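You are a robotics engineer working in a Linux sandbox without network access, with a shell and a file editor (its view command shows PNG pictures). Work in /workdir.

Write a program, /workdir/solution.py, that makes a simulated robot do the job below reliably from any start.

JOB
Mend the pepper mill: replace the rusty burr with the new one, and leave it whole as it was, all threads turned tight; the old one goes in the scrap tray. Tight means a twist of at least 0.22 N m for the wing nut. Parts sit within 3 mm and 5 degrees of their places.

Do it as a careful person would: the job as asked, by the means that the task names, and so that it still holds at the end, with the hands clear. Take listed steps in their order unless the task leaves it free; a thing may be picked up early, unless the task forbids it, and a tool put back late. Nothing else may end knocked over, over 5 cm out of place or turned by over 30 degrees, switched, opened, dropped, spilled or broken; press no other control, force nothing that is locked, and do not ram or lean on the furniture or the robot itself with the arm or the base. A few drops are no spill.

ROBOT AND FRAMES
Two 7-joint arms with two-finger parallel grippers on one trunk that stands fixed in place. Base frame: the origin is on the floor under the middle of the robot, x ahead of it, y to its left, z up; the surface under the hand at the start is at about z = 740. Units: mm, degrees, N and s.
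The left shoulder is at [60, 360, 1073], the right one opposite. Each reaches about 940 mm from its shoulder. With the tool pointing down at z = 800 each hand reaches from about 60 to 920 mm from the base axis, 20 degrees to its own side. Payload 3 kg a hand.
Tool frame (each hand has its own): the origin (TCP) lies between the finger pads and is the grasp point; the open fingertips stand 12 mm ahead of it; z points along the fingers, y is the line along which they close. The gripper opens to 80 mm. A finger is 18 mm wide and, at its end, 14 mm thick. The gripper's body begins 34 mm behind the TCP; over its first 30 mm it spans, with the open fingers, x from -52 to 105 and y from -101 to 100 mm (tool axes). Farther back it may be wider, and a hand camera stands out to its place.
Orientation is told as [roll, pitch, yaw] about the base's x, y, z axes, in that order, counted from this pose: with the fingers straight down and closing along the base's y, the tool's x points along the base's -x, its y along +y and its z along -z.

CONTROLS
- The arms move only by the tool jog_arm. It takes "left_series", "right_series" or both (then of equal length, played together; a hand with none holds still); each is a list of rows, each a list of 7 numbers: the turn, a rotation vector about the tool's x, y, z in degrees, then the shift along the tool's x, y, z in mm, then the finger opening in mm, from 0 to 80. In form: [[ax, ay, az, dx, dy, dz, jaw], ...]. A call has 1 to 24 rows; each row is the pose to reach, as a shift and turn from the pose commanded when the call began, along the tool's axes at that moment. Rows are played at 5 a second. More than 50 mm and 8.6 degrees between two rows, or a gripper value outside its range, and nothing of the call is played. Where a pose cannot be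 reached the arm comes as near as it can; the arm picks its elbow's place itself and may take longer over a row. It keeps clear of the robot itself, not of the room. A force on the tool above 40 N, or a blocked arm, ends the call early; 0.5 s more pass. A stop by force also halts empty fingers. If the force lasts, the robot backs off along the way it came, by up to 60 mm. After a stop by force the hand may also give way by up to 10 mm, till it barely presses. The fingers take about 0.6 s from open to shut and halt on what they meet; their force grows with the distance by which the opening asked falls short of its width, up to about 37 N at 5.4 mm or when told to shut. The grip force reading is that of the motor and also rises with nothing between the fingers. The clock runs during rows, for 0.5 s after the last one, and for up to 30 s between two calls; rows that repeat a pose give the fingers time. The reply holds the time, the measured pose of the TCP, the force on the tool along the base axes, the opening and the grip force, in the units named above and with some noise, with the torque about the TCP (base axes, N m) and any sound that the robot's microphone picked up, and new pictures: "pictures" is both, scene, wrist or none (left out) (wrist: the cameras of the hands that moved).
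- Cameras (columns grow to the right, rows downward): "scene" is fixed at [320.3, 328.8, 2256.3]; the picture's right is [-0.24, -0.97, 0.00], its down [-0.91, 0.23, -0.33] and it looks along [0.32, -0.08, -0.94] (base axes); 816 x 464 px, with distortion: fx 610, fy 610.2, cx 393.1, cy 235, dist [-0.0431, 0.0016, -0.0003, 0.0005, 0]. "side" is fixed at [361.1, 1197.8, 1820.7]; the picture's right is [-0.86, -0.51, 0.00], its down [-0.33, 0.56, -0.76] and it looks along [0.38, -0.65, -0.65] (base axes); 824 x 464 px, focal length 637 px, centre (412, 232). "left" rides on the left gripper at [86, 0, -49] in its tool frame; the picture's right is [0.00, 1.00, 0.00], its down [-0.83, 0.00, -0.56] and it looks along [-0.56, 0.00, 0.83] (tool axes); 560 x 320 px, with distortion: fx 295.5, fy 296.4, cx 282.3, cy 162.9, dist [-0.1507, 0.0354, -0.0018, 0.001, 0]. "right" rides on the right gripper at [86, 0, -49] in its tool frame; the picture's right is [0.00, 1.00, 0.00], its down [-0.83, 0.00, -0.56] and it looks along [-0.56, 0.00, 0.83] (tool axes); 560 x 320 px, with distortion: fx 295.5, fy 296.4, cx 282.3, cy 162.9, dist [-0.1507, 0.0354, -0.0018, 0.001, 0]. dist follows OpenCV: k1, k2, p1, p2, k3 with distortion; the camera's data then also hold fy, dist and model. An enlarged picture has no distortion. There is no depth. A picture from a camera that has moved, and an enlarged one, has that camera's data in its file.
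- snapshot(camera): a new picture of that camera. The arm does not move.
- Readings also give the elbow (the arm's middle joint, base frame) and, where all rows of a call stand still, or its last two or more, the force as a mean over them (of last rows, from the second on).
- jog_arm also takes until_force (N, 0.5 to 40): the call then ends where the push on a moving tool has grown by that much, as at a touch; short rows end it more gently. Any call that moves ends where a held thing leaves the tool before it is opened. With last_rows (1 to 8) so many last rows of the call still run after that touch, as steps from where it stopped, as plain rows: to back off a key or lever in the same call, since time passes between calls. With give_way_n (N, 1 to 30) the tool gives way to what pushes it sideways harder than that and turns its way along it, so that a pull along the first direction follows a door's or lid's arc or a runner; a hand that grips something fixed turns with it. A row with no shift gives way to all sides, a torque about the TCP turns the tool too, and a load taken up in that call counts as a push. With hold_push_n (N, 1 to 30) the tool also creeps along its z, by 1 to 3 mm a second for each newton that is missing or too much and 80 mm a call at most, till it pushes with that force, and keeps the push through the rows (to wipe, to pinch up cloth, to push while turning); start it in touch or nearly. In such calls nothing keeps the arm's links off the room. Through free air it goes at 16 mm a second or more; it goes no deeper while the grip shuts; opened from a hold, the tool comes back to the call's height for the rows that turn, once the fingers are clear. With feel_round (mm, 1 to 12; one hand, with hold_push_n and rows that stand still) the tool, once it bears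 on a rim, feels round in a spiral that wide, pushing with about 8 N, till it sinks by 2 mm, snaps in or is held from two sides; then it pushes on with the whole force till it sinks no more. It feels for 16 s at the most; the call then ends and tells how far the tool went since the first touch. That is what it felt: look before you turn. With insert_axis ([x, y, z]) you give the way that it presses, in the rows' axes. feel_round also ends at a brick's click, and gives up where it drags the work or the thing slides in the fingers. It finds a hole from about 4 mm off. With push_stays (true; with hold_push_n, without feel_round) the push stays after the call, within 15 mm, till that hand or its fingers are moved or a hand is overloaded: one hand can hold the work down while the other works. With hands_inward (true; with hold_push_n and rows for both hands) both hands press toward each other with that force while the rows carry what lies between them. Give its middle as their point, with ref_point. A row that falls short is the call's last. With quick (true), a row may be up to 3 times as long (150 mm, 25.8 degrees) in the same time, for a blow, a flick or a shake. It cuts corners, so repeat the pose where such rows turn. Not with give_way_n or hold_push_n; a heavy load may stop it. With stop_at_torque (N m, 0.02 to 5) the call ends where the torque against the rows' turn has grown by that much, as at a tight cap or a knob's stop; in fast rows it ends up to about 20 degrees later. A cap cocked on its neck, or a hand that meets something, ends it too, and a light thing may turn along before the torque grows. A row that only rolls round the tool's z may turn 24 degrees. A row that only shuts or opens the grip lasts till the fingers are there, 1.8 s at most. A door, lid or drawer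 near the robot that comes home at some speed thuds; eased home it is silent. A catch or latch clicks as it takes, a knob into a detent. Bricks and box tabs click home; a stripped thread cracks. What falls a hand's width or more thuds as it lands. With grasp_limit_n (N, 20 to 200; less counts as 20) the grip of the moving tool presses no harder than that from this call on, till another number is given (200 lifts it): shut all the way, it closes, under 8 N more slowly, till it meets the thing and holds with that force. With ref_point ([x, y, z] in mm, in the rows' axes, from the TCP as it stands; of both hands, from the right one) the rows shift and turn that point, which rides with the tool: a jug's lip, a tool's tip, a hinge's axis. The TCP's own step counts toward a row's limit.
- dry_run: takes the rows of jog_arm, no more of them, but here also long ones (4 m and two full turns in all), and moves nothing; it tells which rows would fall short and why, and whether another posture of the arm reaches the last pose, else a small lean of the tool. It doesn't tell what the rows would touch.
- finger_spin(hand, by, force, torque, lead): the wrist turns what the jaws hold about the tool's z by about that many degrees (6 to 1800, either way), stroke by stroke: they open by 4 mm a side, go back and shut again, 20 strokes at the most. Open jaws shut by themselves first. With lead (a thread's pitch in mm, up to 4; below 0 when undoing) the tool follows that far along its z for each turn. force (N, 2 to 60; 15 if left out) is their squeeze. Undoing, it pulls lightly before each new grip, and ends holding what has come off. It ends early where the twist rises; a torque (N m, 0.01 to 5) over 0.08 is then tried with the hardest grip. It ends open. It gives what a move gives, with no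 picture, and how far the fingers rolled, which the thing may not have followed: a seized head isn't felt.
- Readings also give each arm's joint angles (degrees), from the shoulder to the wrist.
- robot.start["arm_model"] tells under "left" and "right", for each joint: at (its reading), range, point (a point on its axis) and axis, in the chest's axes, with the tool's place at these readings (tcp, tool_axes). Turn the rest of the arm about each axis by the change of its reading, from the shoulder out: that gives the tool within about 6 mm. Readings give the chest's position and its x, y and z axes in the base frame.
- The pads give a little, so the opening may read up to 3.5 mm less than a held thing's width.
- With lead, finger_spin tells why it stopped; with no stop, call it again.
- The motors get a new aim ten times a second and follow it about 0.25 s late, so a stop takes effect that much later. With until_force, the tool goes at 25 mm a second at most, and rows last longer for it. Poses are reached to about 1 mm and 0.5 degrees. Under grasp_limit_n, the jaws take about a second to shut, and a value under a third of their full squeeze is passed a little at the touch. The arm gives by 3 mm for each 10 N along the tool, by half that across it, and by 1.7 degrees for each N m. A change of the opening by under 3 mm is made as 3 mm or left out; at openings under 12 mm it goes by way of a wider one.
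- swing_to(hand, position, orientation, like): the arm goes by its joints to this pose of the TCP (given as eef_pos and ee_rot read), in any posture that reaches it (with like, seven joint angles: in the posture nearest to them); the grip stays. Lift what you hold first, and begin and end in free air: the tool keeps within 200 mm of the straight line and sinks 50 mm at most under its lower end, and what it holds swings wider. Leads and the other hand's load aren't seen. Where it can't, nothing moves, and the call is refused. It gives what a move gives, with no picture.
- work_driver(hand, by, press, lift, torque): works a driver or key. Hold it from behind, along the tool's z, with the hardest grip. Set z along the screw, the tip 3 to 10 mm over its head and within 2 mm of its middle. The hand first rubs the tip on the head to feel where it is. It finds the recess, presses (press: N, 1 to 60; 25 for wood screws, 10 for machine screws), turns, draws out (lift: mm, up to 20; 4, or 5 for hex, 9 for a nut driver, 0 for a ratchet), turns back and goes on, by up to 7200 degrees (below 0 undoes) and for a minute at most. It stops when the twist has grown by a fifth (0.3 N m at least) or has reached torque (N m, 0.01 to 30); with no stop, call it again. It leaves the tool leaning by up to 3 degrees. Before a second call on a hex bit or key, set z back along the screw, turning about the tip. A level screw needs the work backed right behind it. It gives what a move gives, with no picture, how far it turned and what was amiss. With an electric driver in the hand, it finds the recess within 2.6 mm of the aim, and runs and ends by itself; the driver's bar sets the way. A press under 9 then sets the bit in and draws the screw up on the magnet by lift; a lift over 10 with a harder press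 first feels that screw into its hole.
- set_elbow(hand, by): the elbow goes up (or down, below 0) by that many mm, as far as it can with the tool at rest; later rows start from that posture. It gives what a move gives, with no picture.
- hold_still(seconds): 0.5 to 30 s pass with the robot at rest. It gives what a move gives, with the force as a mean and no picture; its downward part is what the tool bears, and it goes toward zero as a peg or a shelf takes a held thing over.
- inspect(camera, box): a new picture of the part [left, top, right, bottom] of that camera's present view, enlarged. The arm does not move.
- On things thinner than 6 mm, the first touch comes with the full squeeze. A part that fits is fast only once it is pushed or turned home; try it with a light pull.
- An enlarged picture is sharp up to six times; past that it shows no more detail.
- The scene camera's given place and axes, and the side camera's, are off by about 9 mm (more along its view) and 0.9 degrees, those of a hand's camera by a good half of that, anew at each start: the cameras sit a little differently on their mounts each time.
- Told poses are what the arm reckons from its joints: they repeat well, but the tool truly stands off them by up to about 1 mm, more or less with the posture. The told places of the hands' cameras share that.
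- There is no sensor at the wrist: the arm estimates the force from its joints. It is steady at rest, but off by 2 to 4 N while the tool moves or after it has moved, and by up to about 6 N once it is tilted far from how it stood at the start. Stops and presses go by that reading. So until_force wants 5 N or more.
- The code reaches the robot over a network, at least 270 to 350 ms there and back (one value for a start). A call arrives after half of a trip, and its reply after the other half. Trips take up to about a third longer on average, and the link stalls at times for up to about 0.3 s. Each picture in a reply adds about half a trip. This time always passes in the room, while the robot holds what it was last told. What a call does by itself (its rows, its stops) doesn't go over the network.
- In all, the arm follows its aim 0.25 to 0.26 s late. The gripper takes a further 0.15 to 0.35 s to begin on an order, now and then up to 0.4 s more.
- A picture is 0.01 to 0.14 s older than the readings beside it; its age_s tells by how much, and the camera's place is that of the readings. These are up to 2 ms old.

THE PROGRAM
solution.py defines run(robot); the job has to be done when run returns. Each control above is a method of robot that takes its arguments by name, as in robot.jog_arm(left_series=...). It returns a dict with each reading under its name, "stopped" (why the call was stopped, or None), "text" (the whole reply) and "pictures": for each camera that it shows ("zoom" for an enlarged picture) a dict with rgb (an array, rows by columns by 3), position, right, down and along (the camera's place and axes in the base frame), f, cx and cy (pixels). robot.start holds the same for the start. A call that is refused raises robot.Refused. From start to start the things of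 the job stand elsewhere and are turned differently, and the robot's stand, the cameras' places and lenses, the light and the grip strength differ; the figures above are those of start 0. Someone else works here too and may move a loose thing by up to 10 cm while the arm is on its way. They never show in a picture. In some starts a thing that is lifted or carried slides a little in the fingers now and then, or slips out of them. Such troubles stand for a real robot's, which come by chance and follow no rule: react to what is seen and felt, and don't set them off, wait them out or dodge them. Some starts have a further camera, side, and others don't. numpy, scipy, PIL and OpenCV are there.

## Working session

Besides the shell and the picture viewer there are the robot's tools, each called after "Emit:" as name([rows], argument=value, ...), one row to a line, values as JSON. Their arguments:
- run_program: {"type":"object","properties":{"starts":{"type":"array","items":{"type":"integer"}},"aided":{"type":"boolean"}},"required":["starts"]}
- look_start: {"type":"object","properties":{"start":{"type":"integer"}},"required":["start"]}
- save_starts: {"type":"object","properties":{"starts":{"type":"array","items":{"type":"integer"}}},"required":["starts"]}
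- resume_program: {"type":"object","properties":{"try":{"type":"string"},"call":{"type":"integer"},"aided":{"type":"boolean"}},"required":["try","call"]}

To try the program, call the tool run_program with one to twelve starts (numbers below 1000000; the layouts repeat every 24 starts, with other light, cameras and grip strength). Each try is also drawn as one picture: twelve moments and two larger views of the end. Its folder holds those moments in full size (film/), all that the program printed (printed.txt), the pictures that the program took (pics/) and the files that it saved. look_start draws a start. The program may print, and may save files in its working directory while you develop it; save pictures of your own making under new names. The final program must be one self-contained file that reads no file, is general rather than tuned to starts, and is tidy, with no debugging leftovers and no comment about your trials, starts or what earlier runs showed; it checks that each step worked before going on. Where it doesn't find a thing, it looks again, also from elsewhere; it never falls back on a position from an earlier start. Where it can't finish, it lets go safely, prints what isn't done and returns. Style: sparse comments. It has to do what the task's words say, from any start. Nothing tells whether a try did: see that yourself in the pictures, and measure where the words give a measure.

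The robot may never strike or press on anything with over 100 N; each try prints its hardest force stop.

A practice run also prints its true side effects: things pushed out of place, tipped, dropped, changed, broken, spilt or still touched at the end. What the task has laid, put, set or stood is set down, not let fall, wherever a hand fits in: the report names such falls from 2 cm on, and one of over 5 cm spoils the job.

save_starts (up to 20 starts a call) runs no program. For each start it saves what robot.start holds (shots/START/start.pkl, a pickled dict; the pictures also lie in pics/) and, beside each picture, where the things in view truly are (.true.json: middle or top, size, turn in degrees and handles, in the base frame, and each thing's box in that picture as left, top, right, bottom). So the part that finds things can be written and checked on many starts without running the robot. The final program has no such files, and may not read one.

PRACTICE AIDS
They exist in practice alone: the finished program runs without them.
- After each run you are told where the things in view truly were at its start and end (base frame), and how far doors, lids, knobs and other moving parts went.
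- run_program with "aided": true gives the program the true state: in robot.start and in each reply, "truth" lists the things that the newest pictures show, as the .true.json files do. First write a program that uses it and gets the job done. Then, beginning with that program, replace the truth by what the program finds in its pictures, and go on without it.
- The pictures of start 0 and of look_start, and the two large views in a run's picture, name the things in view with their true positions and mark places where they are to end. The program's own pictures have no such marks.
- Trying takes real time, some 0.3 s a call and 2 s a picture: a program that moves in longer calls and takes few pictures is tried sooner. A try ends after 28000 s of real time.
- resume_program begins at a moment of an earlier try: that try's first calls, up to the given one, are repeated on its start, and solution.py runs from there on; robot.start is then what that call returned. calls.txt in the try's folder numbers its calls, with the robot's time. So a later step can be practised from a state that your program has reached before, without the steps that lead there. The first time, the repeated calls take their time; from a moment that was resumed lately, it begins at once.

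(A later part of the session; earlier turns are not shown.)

```bash
cd /workdir; cat dev/src/20_vision*
```

```text
# ---------------------------------------------------------------- pictures

CONTRASTS = {
    "brass": ("black", "red", "green", "grey", "rust", "steel"),
    "red": ("black", "green", "grey", "wood", "steel"),
    "green": ("black", "red", "grey", "wood", "rust", "steel", "labelled"),
    "rust": ("black", "green", "grey"),
    "black": ("red", "wood"),
    "steel": ("black", "wood"),
}


def likeness(rgb, table, loose=False):
    """How much the pixels look like each colour (0 to 1), judged against the table's colour."""
    tone = np.log((rgb * (table.mean() / table) + 12) / (table.mean() + 12))
    warm, yellow, light = tone[..., 0] - tone[..., 1], tone[..., 1] - tone[..., 2], tone.max(axis=-1)
    reddish, warmth = (0.12, 0.2) if loose else (0.55, 0.35)
    neutral = expit((0.12 - np.abs(warm)) / 0.04)
    dull = expit((-light - 0.24) / 0.04) * expit((0.08 - yellow) / 0.03)
    return {
        "red": expit((warm - yellow - reddish) / 0.06) * expit((warm - warmth) / 0.05),
        "green": expit((-warm - 0.17) / 0.04) * expit((yellow + 0.08) / 0.05),
        "brass": (expit((yellow - 0.3) / 0.06) * expit((yellow - np.minimum(warm + 0.1, 0.5)) / 0.05)
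                  * expit(warm / 0.03)),
        "wood": expit((yellow - 0.17) / 0.04) * expit((0.33 - warm) / 0.04) * expit((warm - 0.05) / 0.03),
        "rust": expit((warm - 0.3) / 0.05) * expit((yellow - 0.05) / 0.06) * expit((warm - yellow + 0.1) / 0.06),
        "black": expit((-light - 0.85) / 0.12) * expit((0.25 - np.abs(warm)) / 0.06),
        "grey": np.maximum(expit((-yellow - 0.09) / 0.025), expit((-light - 0.55) / 0.08)) * neutral,
        "steel": np.maximum(expit((-yellow - 0.08) / 0.02), dull) * neutral * expit((light + 0.8) / 0.06),
        "table": expit((0.13 - np.hypot(warm, yellow)) / 0.02) * expit((light + 0.6) / 0.08),
    }


class View:
    """A picture with its camera; `fix` is the camera's pose relative to the told one."""

    def __init__(self, picture, fix, tint=None):
        self.rgb = np.asarray(picture["rgb"], np.float32)
        self.told = np.eye(4)
        axes = np.array([picture["right"], picture["down"], picture["along"]], float).T
        self.told[:3, :3] = Rotation.from_matrix(axes).as_matrix()
        self.told[:3, 3] = picture["position"]
        self.pose = self.told @ fix
        self.focal = np.array([picture["f"], picture.get("fy", picture["f"])], float)
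        self.centre = np.array([picture["cx"], picture["cy"]], float)
        self.dist = np.array(picture.get("dist", np.zeros(5)), float)
        self.size = np.array(self.rgb.shape[1::-1])
        self.fingers = []
        pixels = self.rgb[::4, ::4].reshape(-1, 3)
        pale = pixels[pixels.min(axis=1) > max(0.68 * pixels.max(axis=1).mean(), 40)]
        level = np.median(pale if len(pale) > 200 else pixels, axis=0) + 1
        self.table = (level if tint is None else tint * level.mean()).astype(np.float32)
        self.tint = self.table / self.table.mean()

    def distort(self, flat):
        k1, k2, p1, p2, k3 = self.dist
        x, y = flat[..., 0], flat[..., 1]
        r2 = x * x + y * y
        gain = 1 + r2 * (k1 + r2 * (k2 + r2 * k3))
        bent = np.stack([x * gain + 2 * p1 * x * y + p2 * (r2 + 2 * x * x),
                         y * gain + 2 * p2 * x * y + p1 * (r2 + 2 * y * y)], axis=-1)
        return bent * self.focal + self.centre

    def project(self, points, pose=None):
        local = apply(inverse(self.pose if pose is None else pose), points)
        return self.distort(local[..., :2] / np.maximum(local[..., 2:], 1.0))

    def shows(self, pixels, margin=0):
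        return np.all((pixels >= margin) & (pixels <= self.size - 1 - margin), axis=-1)

    def rays(self, pixels):
        """The lines of sight of pixels, in the base frame, one unit deep."""
        flat = (np.asarray(pixels, float) - self.centre) / self.focal
        for _ in range(6):
            flat = flat + (pixels - self.distort(flat)) / self.focal
        return flat @ self.pose[:3, :2].T + self.pose[:3, 2]

    def point(self, pixel, z):
        """The point at height z that a pixel shows."""
        ray = self.rays(pixel)
        return self.pose[:3, 3] + ray * (z - self.pose[2, 3]) / min(ray[2], -1e-3)

    def depth(self, point):
        return max((point - self.pose[:3, 3]) @ self.pose[:3, 2], 1.0)

    def scale(self, point):
        """Pixels per millimetre at a point."""
        return self.focal[0] / self.depth(point)

    def sample(self, pixels):
        pixels = np.ascontiguousarray(pixels, np.float32)
        return cv2.remap(self.rgb, pixels[..., 0], pixels[..., 1], cv2.INTER_LINEAR, borderMode=cv2.BORDER_REPLICATE)


def outline(view, solids, pose, others=(), spacing=3.0):
    """Points on the visible outline of each colour: in the part's frame, with picture normals."""
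    to_camera = inverse(view.pose) @ pose
    points, normals, owners = [], [], []
    for index, solid in enumerate(solids):
        local = apply(to_camera, solid.points)
        ahead = local[:, 2] > 5
        if solid.colour is None or ahead.sum() < 3:
            continue
        flat = local[ahead, :2] / local[ahead, 2:]
        ring = cv2.convexHull((flat * view.focal).astype(np.float32), returnPoints=False).ravel()
        ring = np.append(ring, ring[0])
        sides = np.diff(flat[ring], axis=0)
        run = np.append(0, np.cumsum(np.linalg.norm(sides, axis=1))) * view.focal[0]
        at = np.arange(spacing / 2, run[-1], max(spacing, run[-1] / 400))
        side = np.searchsorted(run, at) - 1
        share = ((at - run[side]) / np.diff(run)[side])[:, None]
        corners, depth = solid.points[ahead][ring], local[ahead, 2:][ring]
        near, far = (1 - share) / depth[side], share / depth[side + 1]
        points.append((corners[side] * near + corners[side + 1] * far) / (near + far))
        normals.append(np.stack([sides[side, 1], -sides[side, 0]], axis=1))
        owners.append(np.full(len(at), index))
    if not points:
        return np.zeros((0, 3)), np.zeros((0, 2)), np.zeros(0, object)
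    points, normals, owners = np.concatenate(points), np.concatenate(normals), np.concatenate(owners)
    normals /= np.linalg.norm(normals, axis=1, keepdims=True)
    colours = np.array([solid.colour for solid in solids], object)[owners]

    local = apply(to_camera, points)
    flat = local[:, :2] / local[:, 2:]
    pixels = view.distort(flat)
    along = view.distort(flat + 1e-3 * np.stack([-normals[:, 1], normals[:, 0]], axis=1)) - pixels
    keep = view.shows(pixels, 4) & (np.abs(flat).max(axis=1) < 1.5)
    beside = local + np.pad(normals, ((0, 0), (0, 1))) * local[:, 2:] * 2.0 / view.focal[0]
    for group, place in [(solids, pose), *others, *view.fingers]:
        back = inverse(place) @ view.pose
        for index, solid in enumerate(group):
            test = keep & (owners != index) if group is solids and place is pose else keep.copy()
            met = solid.met_at(back[:3, 3], apply(back, beside[test]))
            blends = (colours[test] == solid.colour) | (solid.colour is None)
            keep[test] = met >= np.where(blends, np.inf, 0.995)
    normals = np.stack([along[:, 1], -along[:, 0]], axis=1) / np.linalg.norm(along, axis=1, keepdims=True)
    return points[keep], normals[keep], colours[keep]


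def edges(view, pixels, normals, colours, reach):
    """Along each normal, the offset (pixels) at which the colour ends, and whether it does."""
    steps = np.arange(-np.ceil(reach) - 3.5, np.ceil(reach) + 3.6, 0.5)
    line = pixels[:, None] + normals[:, None] * steps[None, :, None]
    across = np.stack([-normals[:, 1], normals[:, 0]], axis=1)[:, None]
    strip = sum(view.sample(line + k * across) for k in (-0.8, 0, 0.8)) / 3
    like = likeness(strip, view.table, loose=True)
    # Steel mirrors its surroundings, so only its contrast with the background tells where it ends.
    contrast = np.log((strip + 20) / (strip[:, -4:].mean(axis=1, keepdims=True) + 20))
    like["steel"] = expit((np.linalg.norm(contrast, axis=2) + 2 * np.ptp(contrast, axis=2) - 0.3) / 0.07)
    member = np.zeros(strip.shape[:2], np.float32)
    for colour in set(colours):
        member[colours == colour] = like[colour][colours == colour]
    smooth = cv2.GaussianBlur(128 * (strip / 128) ** 2, (7, 1), 1.3)
    slope = np.linalg.norm(np.gradient(smooth, axis=1), axis=2)
    mean = cv2.blur(member, (5, 1))
    fall = np.clip(np.roll(mean, 4, axis=1) - np.roll(mean, -4, axis=1), 0, 1)
    peak = (slope >= np.roll(slope, 1, axis=1)) & (slope >= np.roll(slope, -1, axis=1))
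    worth = peak * fall * np.sqrt(slope) * (np.abs(steps) <= reach) * np.exp(-0.5 * (steps / reach) ** 2)
    best, row = np.clip(worth.argmax(axis=1), 1, len(steps) - 2), np.arange(len(pixels))
    a, b, c = (slope[row, best + k] for k in (-1, 0, 1))
    offset = steps[best] + 0.25 * (a - c) / np.minimum(a - 2 * b + c, -1e-6)
    found = (worth[row, best] > 0) & (fall[row, best] > 0.3) & (b > 0.4)
    return np.where(found, offset, 0.0), found


def fit(solids, pose, views, slack, reach=6.0, pivot=None, others=(), camera_slack=(0,) * 6):
    """Fit a part's outline to the views. `slack` is the doubt in its pose (mm, degrees) in the
    pivot's frame, `reach` how far (mm) to search. Returns the pose and the share of the outline found."""
    pivot = pose if pivot is None else pivot
    doubt = np.array([*slack, *camera_slack], float)
    free = np.flatnonzero(doubt)
    cameras, within = [view.pose for view in views], inverse(pivot) @ pose
    state, share = np.zeros(12), 0.0

    def placed(x):
        return pivot @ nudge(x[:6]) @ within

    def offsets(x, marks):
        part, fix = placed(x), nudge(x[6:])
        return np.concatenate([((view.project(apply(part, points), camera @ fix) - goals) * normals).sum(axis=1)
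                               for view, camera, points, normals, goals in marks])

    for narrow in (1.0, 0.7, 0.4, 0.2, 0.1, 0.0):
        part, marks, total, widths = placed(state), [], 0, []
        for view, camera in zip(views, cameras):
            points, normals, colours = outline(view, solids, part, others)
            if len(points):
                pixels = view.project(apply(part, points))
                width = float(np.clip(narrow * reach * view.scale(apply(part, points.mean(axis=0))), 3.0, 60.0))
                offset, found = edges(view, pixels, normals, colours, width)
                goals = pixels + normals * offset[:, None]
                marks.append((view, camera, points[found], normals[found], goals[found]))
                widths.append(np.full(found.sum(), width))
                total += len(points)
        if sum(map(len, widths)) < 12:
            return pose, 0.0
        tolerance = 0.25 * np.concatenate(widths)
        for _ in range(3):
            miss = offsets(state, marks)
            weight = 0.25 / (1 + (miss / tolerance) ** 2) / np.maximum(tolerance / 3, 1) ** 2
            rates = np.stack([(offsets(state + 0.01 * np.eye(12)[k], marks) - miss) / 0.01 for k in free], axis=1)
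            stiffness = rates.T @ (rates * weight[:, None]) + np.diag(doubt[free] ** -2.0)
            state[free] -= np.linalg.solve(stiffness, rates.T @ (weight * miss) + state[free] / doubt[free] ** 2)
        for view, camera in zip(views, cameras):
            view.pose = camera @ nudge(state[6:])
        share = np.sum(np.abs(offsets(state, marks)) < 1.5) / total
    return placed(state), share


def calibrate(solids, pose, views, slack):
    """Fit a thing together with the mounting of the camera that took the views, from coarse to fine."""
    for reach in (35, 20, 10):
        pose, share = fit(solids, pose, views, slack, reach, camera_slack=(5, 5, 5, 0.6, 0.6, 0.6))
    return pose, share


def silhouette(view, solids, pose, corner, shape):
    mask = np.zeros(shape, np.uint8)
    for solid in solids:
        if apply(inverse(view.pose) @ pose, solid.points)[:, 2].min() > 5:
            pixels = np.clip(view.project(apply(pose, solid.points)) - corner, -2000, 2000)
            cv2.fillConvexPoly(mask, cv2.convexHull(np.round(pixels * 16).astype(np.int32)), 1, cv2.LINE_8, 4)
    return mask


def backdrop(view, known):
    """For each pixel, the depth and the colour of the nearest known thing."""
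    depth, colours = np.full(view.rgb.shape[:2], np.inf), np.full(view.rgb.shape[:2], "table", object)
    for solids, pose in [*known, *view.fingers]:
        back, eye = inverse(pose), view.pose[:3, 3]
        for solid in solids:
            rows, columns = np.nonzero(silhouette(view, [solid], pose, (0, 0), depth.shape))
            met = solid.met_at(apply(back, eye), apply(back, eye + view.rays(np.stack([columns, rows], axis=1))))
            nearer = met < depth[rows, columns]
            depth[rows[nearer], columns[nearer]], colours[rows[nearer], columns[nearer]] = met[nearer], solid.colour
    return depth, colours


def colour_mask(view, solids, known=(), clear_from=np.inf):
    """Where the picture has a part's colours, and where it could show them. Known things hide the part,
    unless they lie beyond the depth `clear_from` and its colour stands out against theirs."""
    rgb = cv2.GaussianBlur(view.rgb, (0, 0), 0.7)
    bare = likeness(rgb, view.table)["table"].astype(np.float32)
    shade = (cv2.blur(bare * rgb.mean(axis=2) / view.table.mean(), (81, 81)) + 0.02) / (cv2.blur(bare, (81, 81)) + 0.02)
    like = likeness(rgb / shade[..., None], view.table)
    depth, behind = backdrop(view, known)
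    mask, visible = np.zeros(depth.shape, bool), np.ones(depth.shape, bool)
    for colour in {solid.colour for solid in solids}:
        stands_out = np.any([behind == other for other in ("table", *CONTRASTS.get(colour, ()))], axis=0)
        shown = cv2.erode((stands_out & (depth >= clear_from)).astype(np.uint8), np.ones((5, 5), np.uint8)) > 0
        mask |= shown & (like[colour] > 0.5)
        visible &= shown
    return mask, visible | mask


def overlap(view, solids, pose, mask, visible):
    """How well a part's silhouette covers the mask about it (0 to 1)."""
    pixels = view.project(apply(pose, corners_of(solids)))
    pad = 4 + 0.15 * np.ptp(pixels, axis=0).max()
    low = np.clip(pixels.min(axis=0) - pad, 0, view.size).astype(int)
    high = np.clip(pixels.max(axis=0) + pad, 0, view.size).astype(int)
    if np.any(high <= low):
        return 0.0
    window = np.s_[low[1]:high[1], low[0]:high[0]]
    drawn = (silhouette(view, solids, pose, low, mask[window].shape) > 0) & visible[window]
    return (drawn & mask[window]).sum() / max((drawn | mask[window]).sum(), 1)


def blobs(mask):
    """The pixels (column, row) of each patch of a mask."""
    joined = cv2.morphologyEx(mask.astype(np.uint8), cv2.MORPH_CLOSE, np.ones((5, 5), np.uint8))
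    count, labels, stats, _ = cv2.connectedComponentsWithStats(joined)
    return [np.argwhere(labels == k)[:, ::-1] for k in range(1, count) if stats[k, 4] >= 12]


def in_front(spot):
    return 420 < spot[0] < 1050 and abs(spot[1]) < 740


def sightings(view, solids, known=()):
    """Poses upright on the table that explain the patches of a thing's colours, as (overlap, pose), the best first."""
    mask, visible = colour_mask(view, solids, known)
    corners = corners_of(solids)
    middle, length = middle_of(solids), length_of(solids)
    found = []
    for pixels in blobs(mask):
        aim = view.point((pixels.min(axis=0) + pixels.max(axis=0)) / 2, TABLE + middle[2])
        if in_front(aim) and 0.25 < np.ptp(pixels, axis=0).max() / view.scale(aim) / length < 2.2:
            poses = []
            for yaw in range(0, 180, 15):
                pose = frame(aim, yaw) @ frame(-middle)
                drawn = view.project(apply(pose, corners))
                pose[:3, 3] += aim - view.point((drawn.min(axis=0) + drawn.max(axis=0)) / 2, aim[2])
                poses.append((overlap(view, solids, pose, mask, visible), pose))
            found.append(max(poses, key=lambda entry: entry[0]))
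    return sorted(found, key=lambda entry: -entry[0])


def patches(view, solids, known):
    """Spots at which the picture may show a part, however it lies, as (promise, spot)."""
    depth, found, length = backdrop(view, known)[0], [], length_of(solids)
    for pixels in blobs(colour_mask(view, solids, known, 0)[0]):
        centre = pixels.mean(axis=0)
        ground = min(view.depth(view.point(centre, TABLE)), np.median(depth[pixels[:, 1], pixels[:, 0]]))
        spot = view.pose[:3, 3] + view.rays(centre) * (ground - 0.15 * length)
        pose = frame(spot, heading(view.pose[:3, 0]), roll=60) @ frame(-middle_of(solids))
        area = len(pixels) / max(silhouette(view, solids, pose, (0, 0), depth.shape).sum(), 1)
        if in_front(spot) and 0.15 < area < 3 and np.ptp(pixels, axis=0).max() < 2 * length * view.scale(spot):
            found.append((min(area, 1 / area), spot))
    return found


def locate(solids, views, known, spot, hints=()):
    """The pose of any attitude near a spot that best explains the views, with its overlap and its share of outline."""
    middle, length = middle_of(solids), length_of(solids)
    windows, square, target = [], 0.02 * np.eye(3), 0.02 * spot
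    for view in views:
        mask, visible = colour_mask(view, solids, known, view.depth(spot) - 0.4 * length)
        centre, radius = view.project(spot), (0.7 * length + 25) * view.scale(spot)
        near = [pixels for pixels in blobs(mask) if np.linalg.norm(pixels.mean(axis=0) - centre) < radius]
        if near:
            pixels = np.concatenate([blob for blob in near if len(blob) > 0.15 * max(map(len, near))])
            ray = view.rays((pixels.min(axis=0) + pixels.max(axis=0)) / 2)
            across = np.eye(3) - np.outer(ray, ray) / (ray @ ray)
            square, target = square + across, target + across @ view.pose[:3, 3]
        low, high = (np.clip(centre + side * 1.3 * radius, 0, view.size).astype(int) for side in (-1, 1))
        window = np.s_[low[1]:high[1], low[0]:high[0]]
        if mask[window].size:
            windows.append((view, low, mask[window], visible[window]))

    def rated(pose):
        pose = raised(pose, max(TABLE - lowest(solids, pose), 0))
        shared, covered = 0, 1
        for view, low, mask, visible in windows:
            drawn = (silhouette(view, solids, pose, low, mask.shape) > 0) & visible
            shared, covered = shared + np.count_nonzero(drawn & mask), covered + np.count_nonzero(drawn | mask)
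        return shared / covered, pose

    def stirred(entry, by):
        pivot = frame(apply(entry[1], middle))
        step = nudge(by * chance.normal(size=6) * np.repeat([0.07 * length, 12], 3))
        return max(entry, rated(pivot @ step @ inverse(pivot) @ entry[1]), key=lambda trial: trial[0])

    chance, centre = np.random.default_rng(0), np.linalg.solve(square, target)
    guesses = [rated(frame(centre, yaw, pitch, roll) @ frame(-middle))
               for yaw in range(0, 360, 20) for pitch in (-60, -30, 0, 30, 60) for roll in range(0, 360, 45)]
    for keep, by in ((40, 1.0), (14, 0.5), (5, 0.25)):
        guesses = sorted(guesses, key=lambda entry: -entry[0])[:keep]
        for _ in range(500 // keep):
            guesses = [stirred(entry, by * chance.random()) for entry in guesses]
    results = []
    for _, pose in guesses + sorted(map(rated, hints), key=lambda entry: -entry[0])[:3]:
        for reach in (6, 3):
            pose, share = fit(solids, pose, views, (4, 4, 4, 10, 10, 10), reach, frame(apply(pose, middle)), known)
        results.append((pose, rated(pose)[0], share))
    return max(results, key=lambda result: result[1] + 0.5 * result[2])
```

```bash
cd /workdir; cat dev/src/30_arm*
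```

```text
# ---------------------------------------------------------------- arms

class Slipped(Trouble):
    """The held part is no longer in the fingers."""


class Blocked(Trouble):
    """The hand did not get to where it was sent."""


class Arm:
    def __init__(self, robot, side):
        self.robot, self.side, self.reply = robot, side, robot.start
        self.sign = 1 if side == "left" else -1
        model = robot.start["arm_model"][side]
        self.shoulder = np.add(robot.start["chest position"], model["point"][0])
        self.easy_joints = [float(angle) for angle in model["at"]]
        self.jaw, self.holding = 80.0, False
        self.fix, self.tint = np.eye(4), None

    def read(self, name):
        return np.array(self.reply[f"{self.side}_{name}"], float)

    @property
    def pose(self):
        roll, pitch, yaw = self.read("ee_rot")
        return tool_at(self.read("eef_pos"), yaw, pitch, roll)

    @property
    def at(self):
        return self.read("eef_pos")

    @property
    def gap(self):
        return float(self.read("finger_gap"))

    @property
    def yaw(self):
        return self.angles(self.pose)[2]

    @property
    def twist(self):
        return self.read("wrist_torque")[2]

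    def bearing(self, point):
        return heading(np.asarray(point)[:2] - self.shoulder[:2])

    def angles(self, pose):
        """Roll, pitch and yaw, with the yaw unwound as the last joint's range requires."""
        roll, pitch, yaw = Rotation.from_matrix(pose[:3, :3] @ DOWN).as_euler("xyz", degrees=True)
        return np.array([roll, pitch, nearest(yaw, self.bearing(pose[:3, 3]) - 45 * self.sign)])

    def wrist(self, pose):
        """The flange and the middle of the wrist at a tool pose, counted from the shoulder."""
        axis = pose[:3, 2]
        flange = pose[:3, 3] - 207 * axis - self.shoulder
        across = flange - (flange @ axis) * axis
        return flange, flange - 88 * across / np.linalg.norm(across)

    def posture(self, pose):
        """The reach that is left over (mm) and the bend of the wrist (joint 6), the elbow being up."""
        axis, (flange, wrist) = pose[:3, 2], self.wrist(pose)
        span = np.linalg.norm(wrist)
        slope = np.arccos(min((393 ** 2 + span ** 2 - 327 ** 2) / (2 * 393 * span), 1)) - np.arcsin(wrist[2] / span)
        lean = np.arctan2(axis @ unit(heading(flange)), -axis[2])
        return 719 - span, 78 - np.degrees(slope + lean)

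    def forearm_clearance(self, pose, obstacles):
        """The wrist and the forearm's side bar, taken as balls, against the table and the obstacles' corners."""
        flange, wrist = self.wrist(pose)
        aside = self.sign * np.cross(pose[:3, 2], flange - wrist) / 88
        back = 0.3 * UP - wrist / np.linalg.norm(wrist)
        bar = [wrist + 85 * aside + k * back for k in (0, 50, 100)]
        balls = self.shoulder + np.array([flange, wrist, wrist + 45 * aside, *bar])
        corners = np.concatenate([apply(place, corners_of(solids)) for solids, place in obstacles])
        return min(np.linalg.norm(corners[:, None] - balls, axis=2).min(), balls[:, 2].min() - TABLE) - 55

    def reaches(self, pose):
        spare, bend = self.posture(pose)
        turn = self.sign * (self.angles(pose)[2] - self.bearing(pose[:3, 3]))
        return spare > 3 and bend > -30 and -197 < turn < 112 and apart(pose[:3, 3], self.shoulder) > 280

    def drawn_in(self, pose, spare=5.0):
        """The pose, drawn toward the shoulder as far as the arm's reach demands."""
        for _ in range(5):
            lack = min(spare - self.posture(pose)[0], apart(pose[:3, 3], self.shoulder) - 400)
            if lack > 0:
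                pose = frame(-lack * unit(self.bearing(pose[:3, 3]))) @ pose
        return pose

    def play(self, rows, **options):
        rows = [[float(value) for value in row] for row in rows]
        self.reply = self.robot.jog_arm(**{f"{self.side}_series": rows}, **options)
        self.jaw = rows[-1][6]
        stopped = self.reply["stopped"]
        if self.holding and self.jaw == 0:
            if stopped and "left the tool" in stopped:
                self.reply = self.robot.hold_still(seconds=0.8)
            if self.gap < 1.5:
                self.holding = False
                raise Slipped("a part slipped from the fingers")
        return stopped

    def shift(self, by, turn=0.0, pace=30.0, spin=8.0, rest=0, **options):
        """Go on from the commanded pose by a shift in base axes and a roll, counted as seen from above."""
        step = np.concatenate([-turn * UP, self.pose[:3, :3].T @ np.asarray(by, float)])
        count = int(np.ceil(max(np.linalg.norm(by) / pace, abs(turn) / spin, 1)))
        rows = [[*step * min(k + 1, count) / count, self.jaw] for k in range(min(count + rest, 24))]
        return self.play(rows, **options)

    def between(self, start, goal, share):
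        roll, pitch, yaw = (1 - share) * self.angles(start) + share * self.angles(goal)
        return tool_at((1 - share) * start[:3, 3] + share * goal[:3, 3], yaw, pitch, roll)

    def course(self, start, goal, pace):
        """The way between two poses, straight where the reach allows, in legs of rows that ease in and out."""
        def along(share):
            return self.drawn_in(self.between(start, goal, share), spare)

        turn, spare = self.angles(goal) - self.angles(start), min(5, self.posture(start)[0], self.posture(goal)[0])
        length = 20 * np.linalg.norm(np.diff([along(k / 20)[:3, 3] for k in range(21)], axis=0), axis=1).max()
        span = max(length / pace, np.hypot(abs(turn[0]) + abs(turn[2]), turn[1]) / 7.8)
        legs = int(span // 20) + 1
        speeds = np.ones(max(int(np.ceil(span / legs + (span > 1))), 1))
        speeds[[0, -1]] = 0.5
        return [[along((leg + share) / legs) for share in np.cumsum(speeds) / speeds.sum()] for leg in range(legs)]

    def move(self, goal, jaw=None, pace=42.0, rest=0, via=(), **options):
        """Go to a pose by way of others. Returns why the move was stopped, if it was."""
        stops = [self.pose, *via, goal]
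        legs = [leg for start, end in zip(stops, stops[1:]) for leg in self.course(start, end, pace)]
        stopped = None
        while legs and not stopped:
            poses = legs.pop(0)
            while legs and len(poses) + len(legs[0]) < 23:
                poses = poses + poses[-1:] + legs.pop(0)
            steps = inverse(self.pose) @ np.array(poses + poses[-1:] * rest)
            turns = Rotation.from_matrix(steps[:, :3, :3]).as_rotvec(degrees=True)
            rows = [[*turn, *step[:3, 3], self.jaw if jaw is None else jaw] for turn, step in zip(turns, steps)]
            stopped = self.play(rows, **options) or (None if self.near(poses[-1], 7, 3) else "the hand fell short")
        return stopped

    def near(self, goal, distance, angle):
        error = inverse(goal) @ self.pose
        turn = np.degrees(Rotation.from_matrix(error[:3, :3]).magnitude())
        return np.linalg.norm(error[:3, 3]) < distance and turn < angle

    def over(self, goal):
        return self.near(raised(goal, self.at[2] - goal[2, 3]), 25, 20)

    def go(self, goal, jaw=None, height=0.0):
        """Move through free air, crossing over at a given height or higher, and make sure of arriving."""
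        for attempt in range(4):
            if attempt == 2:
                self.unwind()
                height = max(height, ALOFT + 40)
            ends = () if self.over(goal) else (self.pose, goal)
            via = [self.drawn_in(raised(end, height - end[2, 3])) for end in ends if end[2, 3] < height - 5]
            stopped = self.move(goal, jaw, via=via)
            if self.near(goal, 5, 3):
                return
            if stopped and "short" not in stopped:
                raise Blocked(f"the {self.side} hand was stopped on its way: {stopped}")
        raise Blocked(f"the {self.side} hand cannot get to {goal[:3, 3].round()}")

    def unwind(self):
        """Take up the easiest posture again, high over the table, when joints have run into their ends."""
        aloft = tool_at(self.shoulder + (620, 0, 10), 0)
        self.move(self.drawn_in(raised(self.pose, aloft[2, 3] - self.at[2])))
        if self.at[2] > ALOFT - 10:
            self.move(aloft)
        note("UNWIND", self.pose, self.read("joint angles"))  #DEV
        if self.at[2] > aloft[2, 3] - 30:
            with suppress(self.robot.Refused):
                self.reply = self.robot.swing_to(hand=self.side, position=aloft[:3, 3].tolist(),
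                                                 orientation=[0.0, 0.0, 0.0], like=self.easy_joints)

    def settle(self, goal):
        for _ in range(3):
            if not self.near(goal, 0.45, 0.25):
                self.move(goal, rest=1)

    def lower(self, goal, force=6.0):
        """Go down toward a pose till something is felt. Returns the height left."""
        for _ in range(6):
            level = self.at[2]
            stopped = self.move(goal, pace=2.5 if level - goal[2, 3] < 45 else 4.5, until_force=force)
            if not stopped or level - self.at[2] < 1.5:
                break
        return self.at[2] - goal[2, 3]

    def back_off(self):
        self.shift(-35 * self.pose[:3, 2], pace=8)
        self.shift(25 * UP)

    def set_jaw(self, opening):
        self.holding = False
        self.play([[0, 0, 0, 0, 0, 0, opening]] * 2)

    def clasp(self, low, high):
        """Shut the fingers and tell whether they hold something of the expected width."""
        self.set_jaw(0.0)
        self.holding = low < self.gap < high
        return self.holding

    def look(self):
        self.play([[0, 0, 0, 0, 0, 0, self.jaw]], pictures="wrist")
        view = View(self.reply["pictures"][self.side], self.fix, self.tint)
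        view.fingers = [(fingers(self.gap), self.pose)]
        return view

    def aimed_at(self, point, yaw, pitch, distance):
        """The tool pose from which the hand's camera has a point in the middle of its picture."""
        sight = np.array([86.0, 0.0, -49.0]) + distance * np.array([-0.56, 0.0, 0.83])
        return self.drawn_in(tool_at(point - tool_at((0, 0, 0), yaw, pitch)[:3, :3] @ sight, yaw, pitch))
```

```bash
cd /workdir; sed -n 1,460p dev/src/40_job.py
```

```text
# ---------------------------------------------------------------- the job

LEAD = 1.25 / 360
NUT_GAPS = (11, 24)
RUBBING, FIRM, HARD_UP = 0.55, 1.1, 2.1  # N m; a nut may rub on the bridge long before it is home
IN_HAND = (1, 0.3, 4, 1.5, 4, 2)
RINGS = [r * unit(a + 20 * r) for r, n in ((0, 1), (1.3, 6), (2.7, 10), (4.2, 14)) for a in np.arange(n) * 360 / n]
TWISTS = (0, 10, 20, 30, 40, 50, 5, 15, 25, 35, 45, 55)
HEX_PLAY = 7.0
ROUND_ABOUT = ((108, 0, 185), (18, 0, 185), (-72, 0, 185), (-152, 25, 200))


class OutOfReach(Trouble):
    """A loose part cannot be seen or gripped."""


def diameters(x, z, width):
    return [((x, 0, z), unit(angle), width) for angle in range(0, 180, 10)]


class Part:
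    """`grips` are the usual tool poses in the part's frame, the best first, and `turn` is the handiest yaw for them.
    `pinches` are further holds, as (middle, direction, width). `period` is the part's symmetry, `rise` frees it
    from the mill, `beside` is where it is best parked, counted from the mill, and `stance` is its tilt there."""

    def __init__(self, name, solids, grips, pinches, opening, width, turn, period, rise, beside, stance=0):
        self.name, self.solids, self.grips, self.pinches = name, solids, grips, pinches
        self.opening, self.width, self.turn, self.period = opening, width, turn, period
        self.rise, self.beside, self.stance = rise, beside, stance
        self.centre = np.average([solid.points.mean(axis=0) for solid in solids], 0, [solid.volume for solid in solids])
        self.home = self.pose = self.hold = self.arm = None
        self.lost = self.done = self.confirmed = False

    @property
    def now(self):
        return self.pose if self.arm is None else self.arm.pose @ self.hold

    @property
    def spot(self):
        return apply(self.pose, self.centre)

    @property
    def mounted(self):
        return not self.lost and apart(self.now[:3, 3], self.home[:3, 3]) < 12 and tilt_of(self.now) < 25


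def make_parts():
    x, y, z = np.eye(3)
    crank = Part("crank", CRANK, [tool_at((0, 0, 13.5), yaw) for yaw in (180, 0)],
                 diameters(0, 8, 23.5) + diameters(74, 22, 25) + [((38, 0, 2.5), y, 13.6), ((38, 0, 2.5), z, 5)],
                 opening=45, width=23.7, turn=-170, period=360, rise=30, beside=(-100, 450))
    slanting = [((0, -2 * side, 9), (0, 0.5 * side, 0.866), 19) for side in (-1, 1)]
    nuts = [Part("wing nut", NUT, [tool_at((0, 0, 13.3), 0)],
                 [((0, 0, 14.5), x, 36.5), ((0, 0, 6), y, 16.5), *slanting],
                 opening=44, width=16.0, turn=10, period=180, rise=20, beside=(-160, aside)) for aside in (350, 270)]
    bar = [((along, 0, 5), *way) for along in (-45, -25, 25, 45) for way in ((y, 23.6), (z, 10))]
    bridge = Part("bridge", BRIDGE, [tool_at((0, 0, 25), 0)], diameters(0, 18, 23.7) + bar,
                  opening=45, width=23.7, turn=-80, period=180, rise=66, beside=(-170, 130))
    rim = frame((0, -42, 63.8), roll=20) @ tool_at((-1, -4.5, -6), 0, -45)
    hopper = Part("hopper", HOPPER, [rim], diameters(0, 12, 56),
                  opening=24, width=7.0, turn=-90, period=15, rise=132, beside=(-20, 185))
    shank = [pinch for height in (55, 75, 100) for pinch in diameters(0, height, 11.8)]
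    rusty = Part("rusty burr", burr_solids("rust"), [backed(tool_at((0, 0, 63), 0, -60), 3)], shank,
                 opening=36, width=11.6, turn=-10, period=5, rise=30, beside=(-170, -300), stance=97)
    leaning = [tool_at((0, 0, 104), 0, -25), tool_at((0, 0, 97), 0, -45), backed(tool_at((0, 0, 73), 0, -50), 5.5)]
    burr = Part("new burr", burr_solids("steel"), leaning, shank,
                opening=40, width=11.8, turn=10, period=5, rise=30, beside=(-170, 0), stance=97)
    return crank, *nuts, bridge, hopper, rusty, burr


class Job:
    def __init__(self, robot):
        self.robot = robot
        self.left, self.right = Arm(robot, "left"), Arm(robot, "right")
        self.parts = make_parts()
        self.crank, *self.nuts, self.bridge, self.hopper, self.rusty, self.burr = self.parts
        self.covers = self.parts[:5]
        self.mill = self.tray = self.block = self.spare_block = None
        self.table, self.strokes, self.to_do, self.failed_grips = TABLE, 0, [], []
        self.chance = np.random.default_rng(0)

    def things(self, *without):
        things = [(solids, pose) for solids, pose in ((BASE, self.mill), (TRAY_WALLS, self.tray), (BLOCK, self.block),
                                                      (BLOCK, self.spare_block)) if solids not in without]
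        things += [(part.solids, part.now) for part in self.parts if part not in without and not part.lost]
        return [(solids, pose) for solids, pose in things if pose is not None]

    def owner(self, part):
        return self.right if part is self.rusty else self.left

    def withdraw(self, arm):
        rest = tool_at(arm.shoulder + (320, 140 * arm.sign, 25), 0)
        if not arm.near(rest, 20, 20):
            arm.go(rest, height=ALOFT + 60)

    def make_room(self, arm):
        self.withdraw(self.right if arm is self.left else self.left)

    def view_of(self, arm, point, turn, pitch, distance):
        """A picture of a point, the hand turned from the arm's bearing."""
        self.make_room(arm)
        for more in range(0, 200, 20):
            pose = arm.aimed_at(point, arm.bearing(point) + turn * arm.sign, pitch, distance + more)
            if pose[2, 3] > TABLE + 240 or clearance(apply(pose, hand_points(arm.jaw)), self.things()) > 28:
                break
        with suppress(Blocked):
            arm.go(pose, height=ALOFT)
        return arm.look()

    # ------------------------------------------------------------ finding

    def overviews(self):
        """Pictures of the whole table, first from the fixed cameras and then from the hands."""
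        for camera in ("scene", "side"):
            if camera in self.robot.start["pictures"]:
                self.withdraw(self.right)
                self.withdraw(self.left)
                yield View(self.robot.snapshot(camera=camera)["pictures"][camera], np.eye(4))
        for arm, bearing in product((self.left, self.right), (-30, -5, 20)):
            spot = (arm.shoulder + 720 * unit(bearing * arm.sign)) * (1, 1, 0) + TABLE * UP
            yield self.view_of(arm, spot, 0, 10, 450)

    def survey(self):
        seen = []
        for view in self.overviews():
            seen.append(view)
            found = sightings(view, TOP)
            if found and found[0][0] > 0.4 and self.measure_mill(found[0][1]):
                break
        else:
            raise Trouble("the mill is not to be seen")
        self.adjust_right_camera()
        self.tray = self.seek(self.right, TRAY, seen, self.tray_in, "scrap tray")
        self.block = self.seek(self.left, BLOCK, seen, self.block_in, "new burr")
        self.burr.pose = raised(self.block, 5)

    def measure_mill(self, rough):
        """Fit the mill and the hand camera's mounting to views from all round."""
        arm = self.left
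        view = self.view_of(arm, apply(rough, 145 * UP), 18, 0, 280)
        found = sightings(view, TOP)
        if not found or found[0][0] < 0.35:
            return False
        arm.tint = view.tint
        pose, _ = fit(TOP, found[0][1], [view], (10, 10, 0, 0, 0, 8), reach=14)
        stands = ((18, -35, 250), *ROUND_ABOUT, (-72, -30, 240))
        views = [view] + [self.view_of(arm, apply(pose, 145 * UP), *stand) for stand in stands]
        pose, share = calibrate(TOP, pose, views, (10, 10, 10, 0, 0, 5))
        note("mill", pose, share)  #DEV
        if share < 0.45:
            return False
        arm.fix, self.table = inverse(view.told) @ view.pose, pose[2, 3]
        self.mill = frame(pose[:3, 3], nearest(yaw_of(pose), arm.bearing(pose[:3, 3]) - 90, 180))
        places = ((0, 171), (-60, 142), (60, 142), (0, 132), (0, 68), (0, 53), (0, 53))
        for part, (x, z) in zip(self.parts, places):
            part.home = self.mill @ frame((x, 0, z))
            part.pose = None if part is self.burr else part.home
        for part in (self.crank, *self.nuts):
            pose, _ = self.pointing(part, views[2:6])
            part.home = part.pose = frame(part.home[:3, 3], yaw_of(pose))
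            note("first " + part.name, pose, _)  #DEV
        return True

    def pointing(self, part, views):
        """Fit the crank or a wing nut at its place, whichever way it points."""
        marks = CRANK[2:3] if part is self.crank else NUT
        masks = [colour_mask(view, marks) for view in views]
        turns = [part.home @ frame(yaw=yaw) for yaw in range(0, part.period, 5)]
        best = max(turns, key=lambda turn: sum(overlap(view, marks, turn, *mask) for view, mask in zip(views, masks)))
        return fit(part.solids, best, views, (0.5, 0.5, 3, 1, 3, 5), reach=4, others=self.things(part))

    def adjust_right_camera(self):
        arm, stands = self.right, ((70, -10, 300), (0, -25, 240), (-70, -10, 300))
        views = [self.view_of(arm, apply(self.mill, 130 * UP), *stand) for stand in stands]
        _, share = calibrate(TOP, self.mill, views, (0,) * 6)
        note("right camera", inverse(views[0].told) @ views[0].pose, share)  #DEV
        if share > 0.35:
            arm.fix, arm.tint = inverse(views[0].told) @ views[0].pose, views[0].tint

    def seek(self, arm, solids, seen, confirm, name):
        """Take a closer look at whatever may be a thing, till it is confirmed."""
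        for view in chain(seen, self.overviews()):
            tried = []
            for score, pose in sightings(view, solids, self.things()):
                place = pose[:3, 3]
                fresh = all(apart(place, old) > 40 for old in tried)
                if score > 0.3 and fresh and 400 < apart(place, arm.shoulder) < 930:
                    tried.append(place)
                    pose = confirm(self.view_of(arm, place, 0, 0, 340))
                    if pose is not None:
                        return pose
        raise Trouble(f"the {name} is not to be seen")

    def tray_in(self, view):
        known = self.things(TRAY_WALLS)
        for score, pose in sightings(view, TRAY, known)[:2]:
            pose, share = fit(TRAY, pose, [view], (8, 8, 0, 0, 0, 8), reach=12, others=known)
            note("tray", pose, share, score)  #DEV
            if score > 0.5 and share > 0.35:
                return pose
        return None

    def block_in(self, view):
        """The block in which the new burr stands."""
        known = self.things(self.burr, BLOCK)
        for score, pose in sightings(view, BLOCK, known)[:3]:
            pose, share = fit(STOCK, pose, [view], (8, 8, 0, 0, 0, 10), reach=10, others=known)
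            ring = view.project(apply(pose, [13 * unit(a) + 21 * UP for a in range(0, 360, 30)]))
            wood = likeness(view.sample(ring[None]), view.table)["wood"].mean()
            note("block", pose, share, score, wood)  #DEV
            if score > 0.3 and share > 0.45:
                if wood < 0.4:
                    return pose
                self.spare_block = pose
        return None

    def in_block(self, part):
        return part is self.burr and apart(part.pose[:3, 3], self.block[:3, 3]) < 5 and tilt_of(part.pose) < 10

    def sighted(self, part, view):
        """Bring a resting part's pose up to date from a picture, if it is about where it was."""
        if self.in_block(part):
            pose, share = fit(STOCK, self.block, [view], (3, 3, 0, 0, 0, 4), reach=5, others=self.things(part, BLOCK))
            note("sighted block", pose, share)  #DEV
            if share > 0.45:
                self.block, part.pose = pose, pose @ inverse(self.block) @ part.pose
            return share > 0.45
        slack = (3, 3, 0, 0, 0, 4 * (part.period >= 180)) if tilt_of(part.pose) < 1 else (1.5, 1.5, 0.5, 2, 2, 3)
        pose, share = fit(part.solids, part.pose, [view], slack, 4, frame(part.spot), self.things(part))
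        note("sighted " + part.name, pose, share, part.pose)  #DEV
        if share > 0.35:
            part.pose = pose
        return share > 0.35

    def search(self, part):
        """Find a part that is not where it was, however it lies."""
        last = part.spot * (1, 1, 0) + self.table * UP
        arm, known, tried = self.arm_for(last), self.things(part), []
        stocked, part.lost = self.in_block(part), True
        if not stocked and apart(last, part.home[:3, 3]) < 60 and self.examine(part, apply(part.home, part.centre)):
            return
        around = (self.view_of(arm, last, *stand, 430) for stand in ((0, 15), (-80, 5), (70, 5), (-170, 20)))
        for view in chain(around, self.overviews()):
            block = self.block_in(view) if stocked else None
            if block is not None:
                self.block, part.pose, part.lost = block, raised(block, 5), False
                return
            spots = sorted(patches(view, part.solids, known), key=lambda entry: apart(entry[1], last) / 250 - entry[0])
            for spot in [spot for _, spot in spots if all(apart(spot, old) > 35 for old in tried)][:2]:
                tried.append(spot)
                if len(tried) < 16 and self.examine(part, spot):
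                    return
        raise OutOfReach(f"the {part.name} is not to be found")

    def arm_for(self, spot):
        return self.left if spot[1] > -50 else self.right

    def examine(self, part, spot):
        """Look at a spot from three sides, and take down the part's pose if it is there."""
        arm, known, length = self.arm_for(spot), self.things(part), length_of(part.solids)
        distance = np.clip(4 * length, 190, 340)
        views = [self.view_of(arm, spot, *stand, distance) for stand in ((70, 0), (0, 15), (-80, 0))]
        hints = [raised(part.home, by) @ frame(yaw=yaw) for by in (0, 7, 14) for yaw in range(0, part.period, 10)]
        pose, cover, share = locate(part.solids, views, known, spot, hints * (apart(spot, part.home[:3, 3]) < 60))
        note("examine " + part.name, pose, cover, share, spot, tilt_of(pose), lowest(part.solids, pose))  #DEV
        buried = clearance(apply(pose, [part.centre]), [(BASE[:3], self.mill)]) < 0
        plain = cover > 0.1 and share > 0.25 and cover + share > 0.58
        if buried or not (plain or cover > 0.25 and self.in_hopper(part, pose)):
            return False
        if lowest(part.solids, pose) < self.table + 3:
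            pose = frame(pose[:3, 3], yaw_of(pose)) if tilt_of(pose) < 10 else pose
            pose = raised(pose, self.table - lowest(part.solids, pose))
        part.pose, part.lost = pose, False
        return True

    def on_table(self, part):
        return not part.lost and lowest(part.solids, part.pose) < self.table + 6

    def in_hopper(self, part, pose):
        return part in self.nuts and clearance(apply(pose, [part.centre]), [(HOPPER, self.hopper.now)]) < 0

    # ------------------------------------------------------------ gripping

    def grounded(self, tool, opening):
        """The tool pose, raised as far as the table demands."""
        return raised(tool, max(self.table + sag(tool, opening) - tool[2, 3], 0))

    def room(self, arm, part, tool, opening):
        """The hand's least distance from other things on its way down to a grip; negative where it cannot get there."""
        too_low = tool[2, 3] - sag(tool, opening) < self.table - 1
        if too_low or not (arm.reaches(tool) and arm.reaches(raised(tool, 25))):
            return -np.inf
        way = (tool, *[raised(backed(tool), by) for by in (0, 25, 70)])
        known = self.things(part)
        room = min(clearance(np.concatenate([apply(pose, hand_points(opening)) for pose in way]), known),
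                   arm.forearm_clearance(tool, known))
        failed = any(hand is arm and np.abs((tool - old)[:3] * (60, 60, 60, 1)).max() < 12
                     for hand, old in self.failed_grips)
        return min(room, -0.5) if failed else room

    def best_grip(self, arm, part, pose, grips):
        """Of the part's like poses and the grips, the handiest pair that leaves the hand room, with that room."""
        def awkward(tool):
            turn = arm.angles(tool)[2] - arm.bearing(tool[:3, 3])
            return abs(nearest(turn - part.turn * arm.sign, 0)) + 600 * abs(tool[2, 1])

        enough, best = 12 if part.stance else 1, (pose, grips[0], -np.inf)
        for grip in grips:
            tools = [pose @ frame(yaw=turn) @ grip for turn in range(0, 360, part.period)]
            for tool in sorted([tool for tool in tools if abs(tool[2, 1]) < 0.55 and tool[2, 2] < -0.45], key=awkward):
                room = self.room(arm, part, tool, part.opening)
                if room > best[2] + 0.5 or room >= enough:
                    best = tool @ inverse(grip), grip, room
                if room >= enough:
                    return best
        return best

    def grasp(self, part, arm, grip, widths, opening):
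        """Shut the fingers on a part after a last look at it, and tell whether they hold it."""
        self.make_room(arm)
        before, tool, confirmed, part.confirmed = part.pose, part.pose @ grip, part.confirmed, False
        with suppress(Blocked):
            arm.go(arm.drawn_in(raised(backed(tool), 25)), opening, ALOFT)
            if not self.sighted(part, arm.look()) and not confirmed:
                self.search(part)
                part.confirmed = np.linalg.norm(part.spot - apply(before, part.centre)) < 3
                return False
            if np.linalg.norm((part.pose @ grip - tool)[:3, 3]) > 4 or abs(yaw_of(part.pose @ inverse(before))) > 5:
                return False
            tool = self.grounded(part.pose @ grip, opening)
            arm.go(backed(tool))
            if arm.lower(tool, force=9) < -2.5 * tool[2, 2] + 0.5:
                arm.settle(tool)
                if arm.clasp(*widths):
                    part.arm, part.hold = arm, inverse(tool) @ part.pose
                    note("clasp " + part.name, arm.gap, arm.pose, tool)  #DEV
                    return True
        note("missed " + part.name, arm.gap, arm.pose, tool)  #DEV
        self.failed_grips.append((arm, tool))
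        arm.set_jaw(opening)
        arm.back_off()
        self.search(part)
        return False

    def usual_plan(self, part):
        """The usual grip as (arm, grip, width, how the part is to lie), if there is room for it."""
        arm, threaded = self.owner(part), part in self.nuts and part.mounted
        grips = [raised(grip, 2.7 * threaded) for grip in part.grips]
        part.pose, grip, room = self.best_grip(arm, part, part.pose, grips)
        note("grip " + part.name, part.pose, room)  #DEV
        return (arm, grip, part.width, frame(pitch=part.stance)) if threaded or room > -1 else None

    def take(self, part):
        """Get a part into its usual grip."""
        if part.lost:
            self.search(part)
        for attempt in range(12):
            plan = self.usual_plan(part)
            if plan is None or attempt in (5, 9) and not part.mounted:
                self.set_free(part)
            elif tilt_of(part.pose) > 25 and not part.stance:
                self.rearrange(part, part.beside, *plan)
            elif self.grasp(part, *plan[:2], (part.width - 2.5, part.width + 2.5), part.opening):
                return
        raise OutOfReach(f"the {part.name} cannot be gripped")

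    def skew_pinches(self, part):
        """Pinches from all sides, which turn the part as the fingers shut."""
        points, pinches = filling(part.solids), []
        for middle, angle in product({tuple(part.centre), *[pinch[0] for pinch in part.pinches]}, range(0, 180, 20)):
            across, along = unit(angle) @ part.pose[:3, :3], unit(angle + 90) @ part.pose[:3, :3]
            between = (points[np.abs((points - middle) @ along) < 9] - middle) @ across
            if len(between) and np.ptp(between) < 62:
                pinches.append((middle + across * (between.min() + between.max()) / 2, across, np.ptp(between)))
        return pinches

    def pinch_plans(self, part, pinches):
        """Ways to pinch a part and lay it down nearer to its stance, as (cost, grip, width, how it is to lie)."""
        pitches = np.arange(-60, 61, 4)
        leans = np.array([tool_at((0, 0, 0), 0, pitch) for pitch in pitches])
        ups, sags = leans[:, 2, :3], np.array([sag(lean, 40) for lean in leans])
        corners, plans = corners_of(part.solids), []
        for (middle, direction, width), side in product(pinches, (-1, 1)):
            spot, across = apply(part.pose, middle), side * part.pose[:3, :3] @ direction
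            if abs(across[2]) > 0.35:
                continue
            for pitch, lean in zip(pitches, leans):
                attitude = frame(spot, heading(across) - 90, roll=np.degrees(np.arcsin(across[2]))) @ lean
                floor = self.table + 0.3 + sag(attitude, width + 14)
                for along, up in product((-8, -4, 0, 4, 8), (0, 6)):
                    tool = frame(along * unit(heading(across) - 90) + max(up, floor - spot[2]) * UP) @ attitude
                    x, _, z = apply(inverse(tool), spot)
                    if min(9 - abs(x), 12 - z) < 2 or z < -6:
                        continue
                    hold = inverse(tool) @ part.pose
                    heights = -(apply(hold, corners) @ ups.T).min(axis=0)
                    tilts = np.degrees(np.arccos(np.clip(ups @ hold[:3, 2], -1, 1)))
                    weight = apply(hold, part.centre)
                    costs = (np.maximum(abs(tilts - part.stance), 8) + heights + ups @ weight + 0.1 * abs(pitches)
                             + 10 * np.maximum(sags - heights, 0))
                    cost = (costs.min() + 0.1 * abs(pitch) + 60 * abs(across[2]) - 1.5 * min(9 - abs(x), 12 - z, 6)
                            + 0.15 * np.linalg.norm(weight))
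                    plans.append((cost, inverse(hold), width, leans[costs.argmin()] @ hold))
        return plans

    def free_pinch(self, part, pinches):
        itself = [(part.solids, part.pose)]
        options = [(cost + 25 * (arm is not self.owner(part)) + 4 * self.chance.random(), arm, *plan)
                   for cost, *plan in self.pinch_plans(part, pinches) for arm in (self.left, self.right)]
        for _, arm, grip, width, lie in sorted(options, key=lambda option: option[0]):
            tool, opening = part.pose @ grip, width + 16
            if self.room(arm, part, tool, opening) > 1.5:
                way = [apply(backed(tool, by), hand_points(opening)) for by in (0, 15, 35)]
                if clearance(np.concatenate([*way, apply(tool, finger_points(width + 3))]), itself) > 1:
                    return arm, grip, width, lie
        return None

    def set_free(self, part):
        """Lay a part where its usual grip fits, or else clear away a loose part that bars the way to it."""
        plan = self.free_pinch(part, part.pinches) or self.free_pinch(part, self.skew_pinches(part))
        if plan:
            return self.rearrange(part, part.beside, *plan)
        far_off = max(self.covers, key=lambda other: apart(self.mill[:2, 3] + other.beside, part.spot)).beside
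        for other in sorted(self.covers, key=lambda other: apart(other.spot, part.spot)):
            if other is not part and self.on_table(other) and apart(other.spot, part.spot) < 150:
                plan = self.usual_plan(other) or self.free_pinch(other, other.pinches)
                if plan:
                    return self.rearrange(other, far_off, *plan)
        raise OutOfReach(f"the {part.name} lies where no hand can take it")

    def rearrange(self, part, beside, arm, grip, width, lie):
        """Take a part by a grip and lay it in the open; it goes back where it lay if that fails."""
        note("rearrange " + part.name, part.pose, arm.side, part.pose @ grip, width, lie @ grip)  #DEV
        beside = beside if arm is self.owner(part) else (-170, -130)
        place = self.free_place(arm, part, beside, (-85, -25, 35, 95), grip, lie)
        if self.grasp(part, arm, grip, (2.5, width + 4), width + 16):
            arm.shift(25 * UP, pace=8)
            try:
                self.set_down(part, place)
            except Blocked:
                arm.shift(30 * UP, pace=8)
                self.set_down(part, part.pose)
            self.search(part)

    # ------------------------------------------------------------ carrying

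    def check_hold(self, part):
        """See how the part sits in the fingers, and tell whether it has swung round in them."""
        arm, before = part.arm, part.now
        view, pivot = arm.look(), frame(arm.at, yaw_of(arm.pose))
        solids, slack = part.solids, IN_HAND
        if part is self.burr:
            solids, slack = solids[1:2], (0.2, 0.2, 4, 0, 6 * (tilt_of(part.pose) > 20), 0)
        pose, share = fit(solids, before, [view], slack, 7, pivot)
        if share < 0.5:
            mask = colour_mask(view, part.solids, self.things(part), 0)
            swings = [arm.pose @ frame(slide * UP, pitch=pitch) @ part.hold
                      for pitch in range(-90, 91, 6) for slide in (0, 6)]
```

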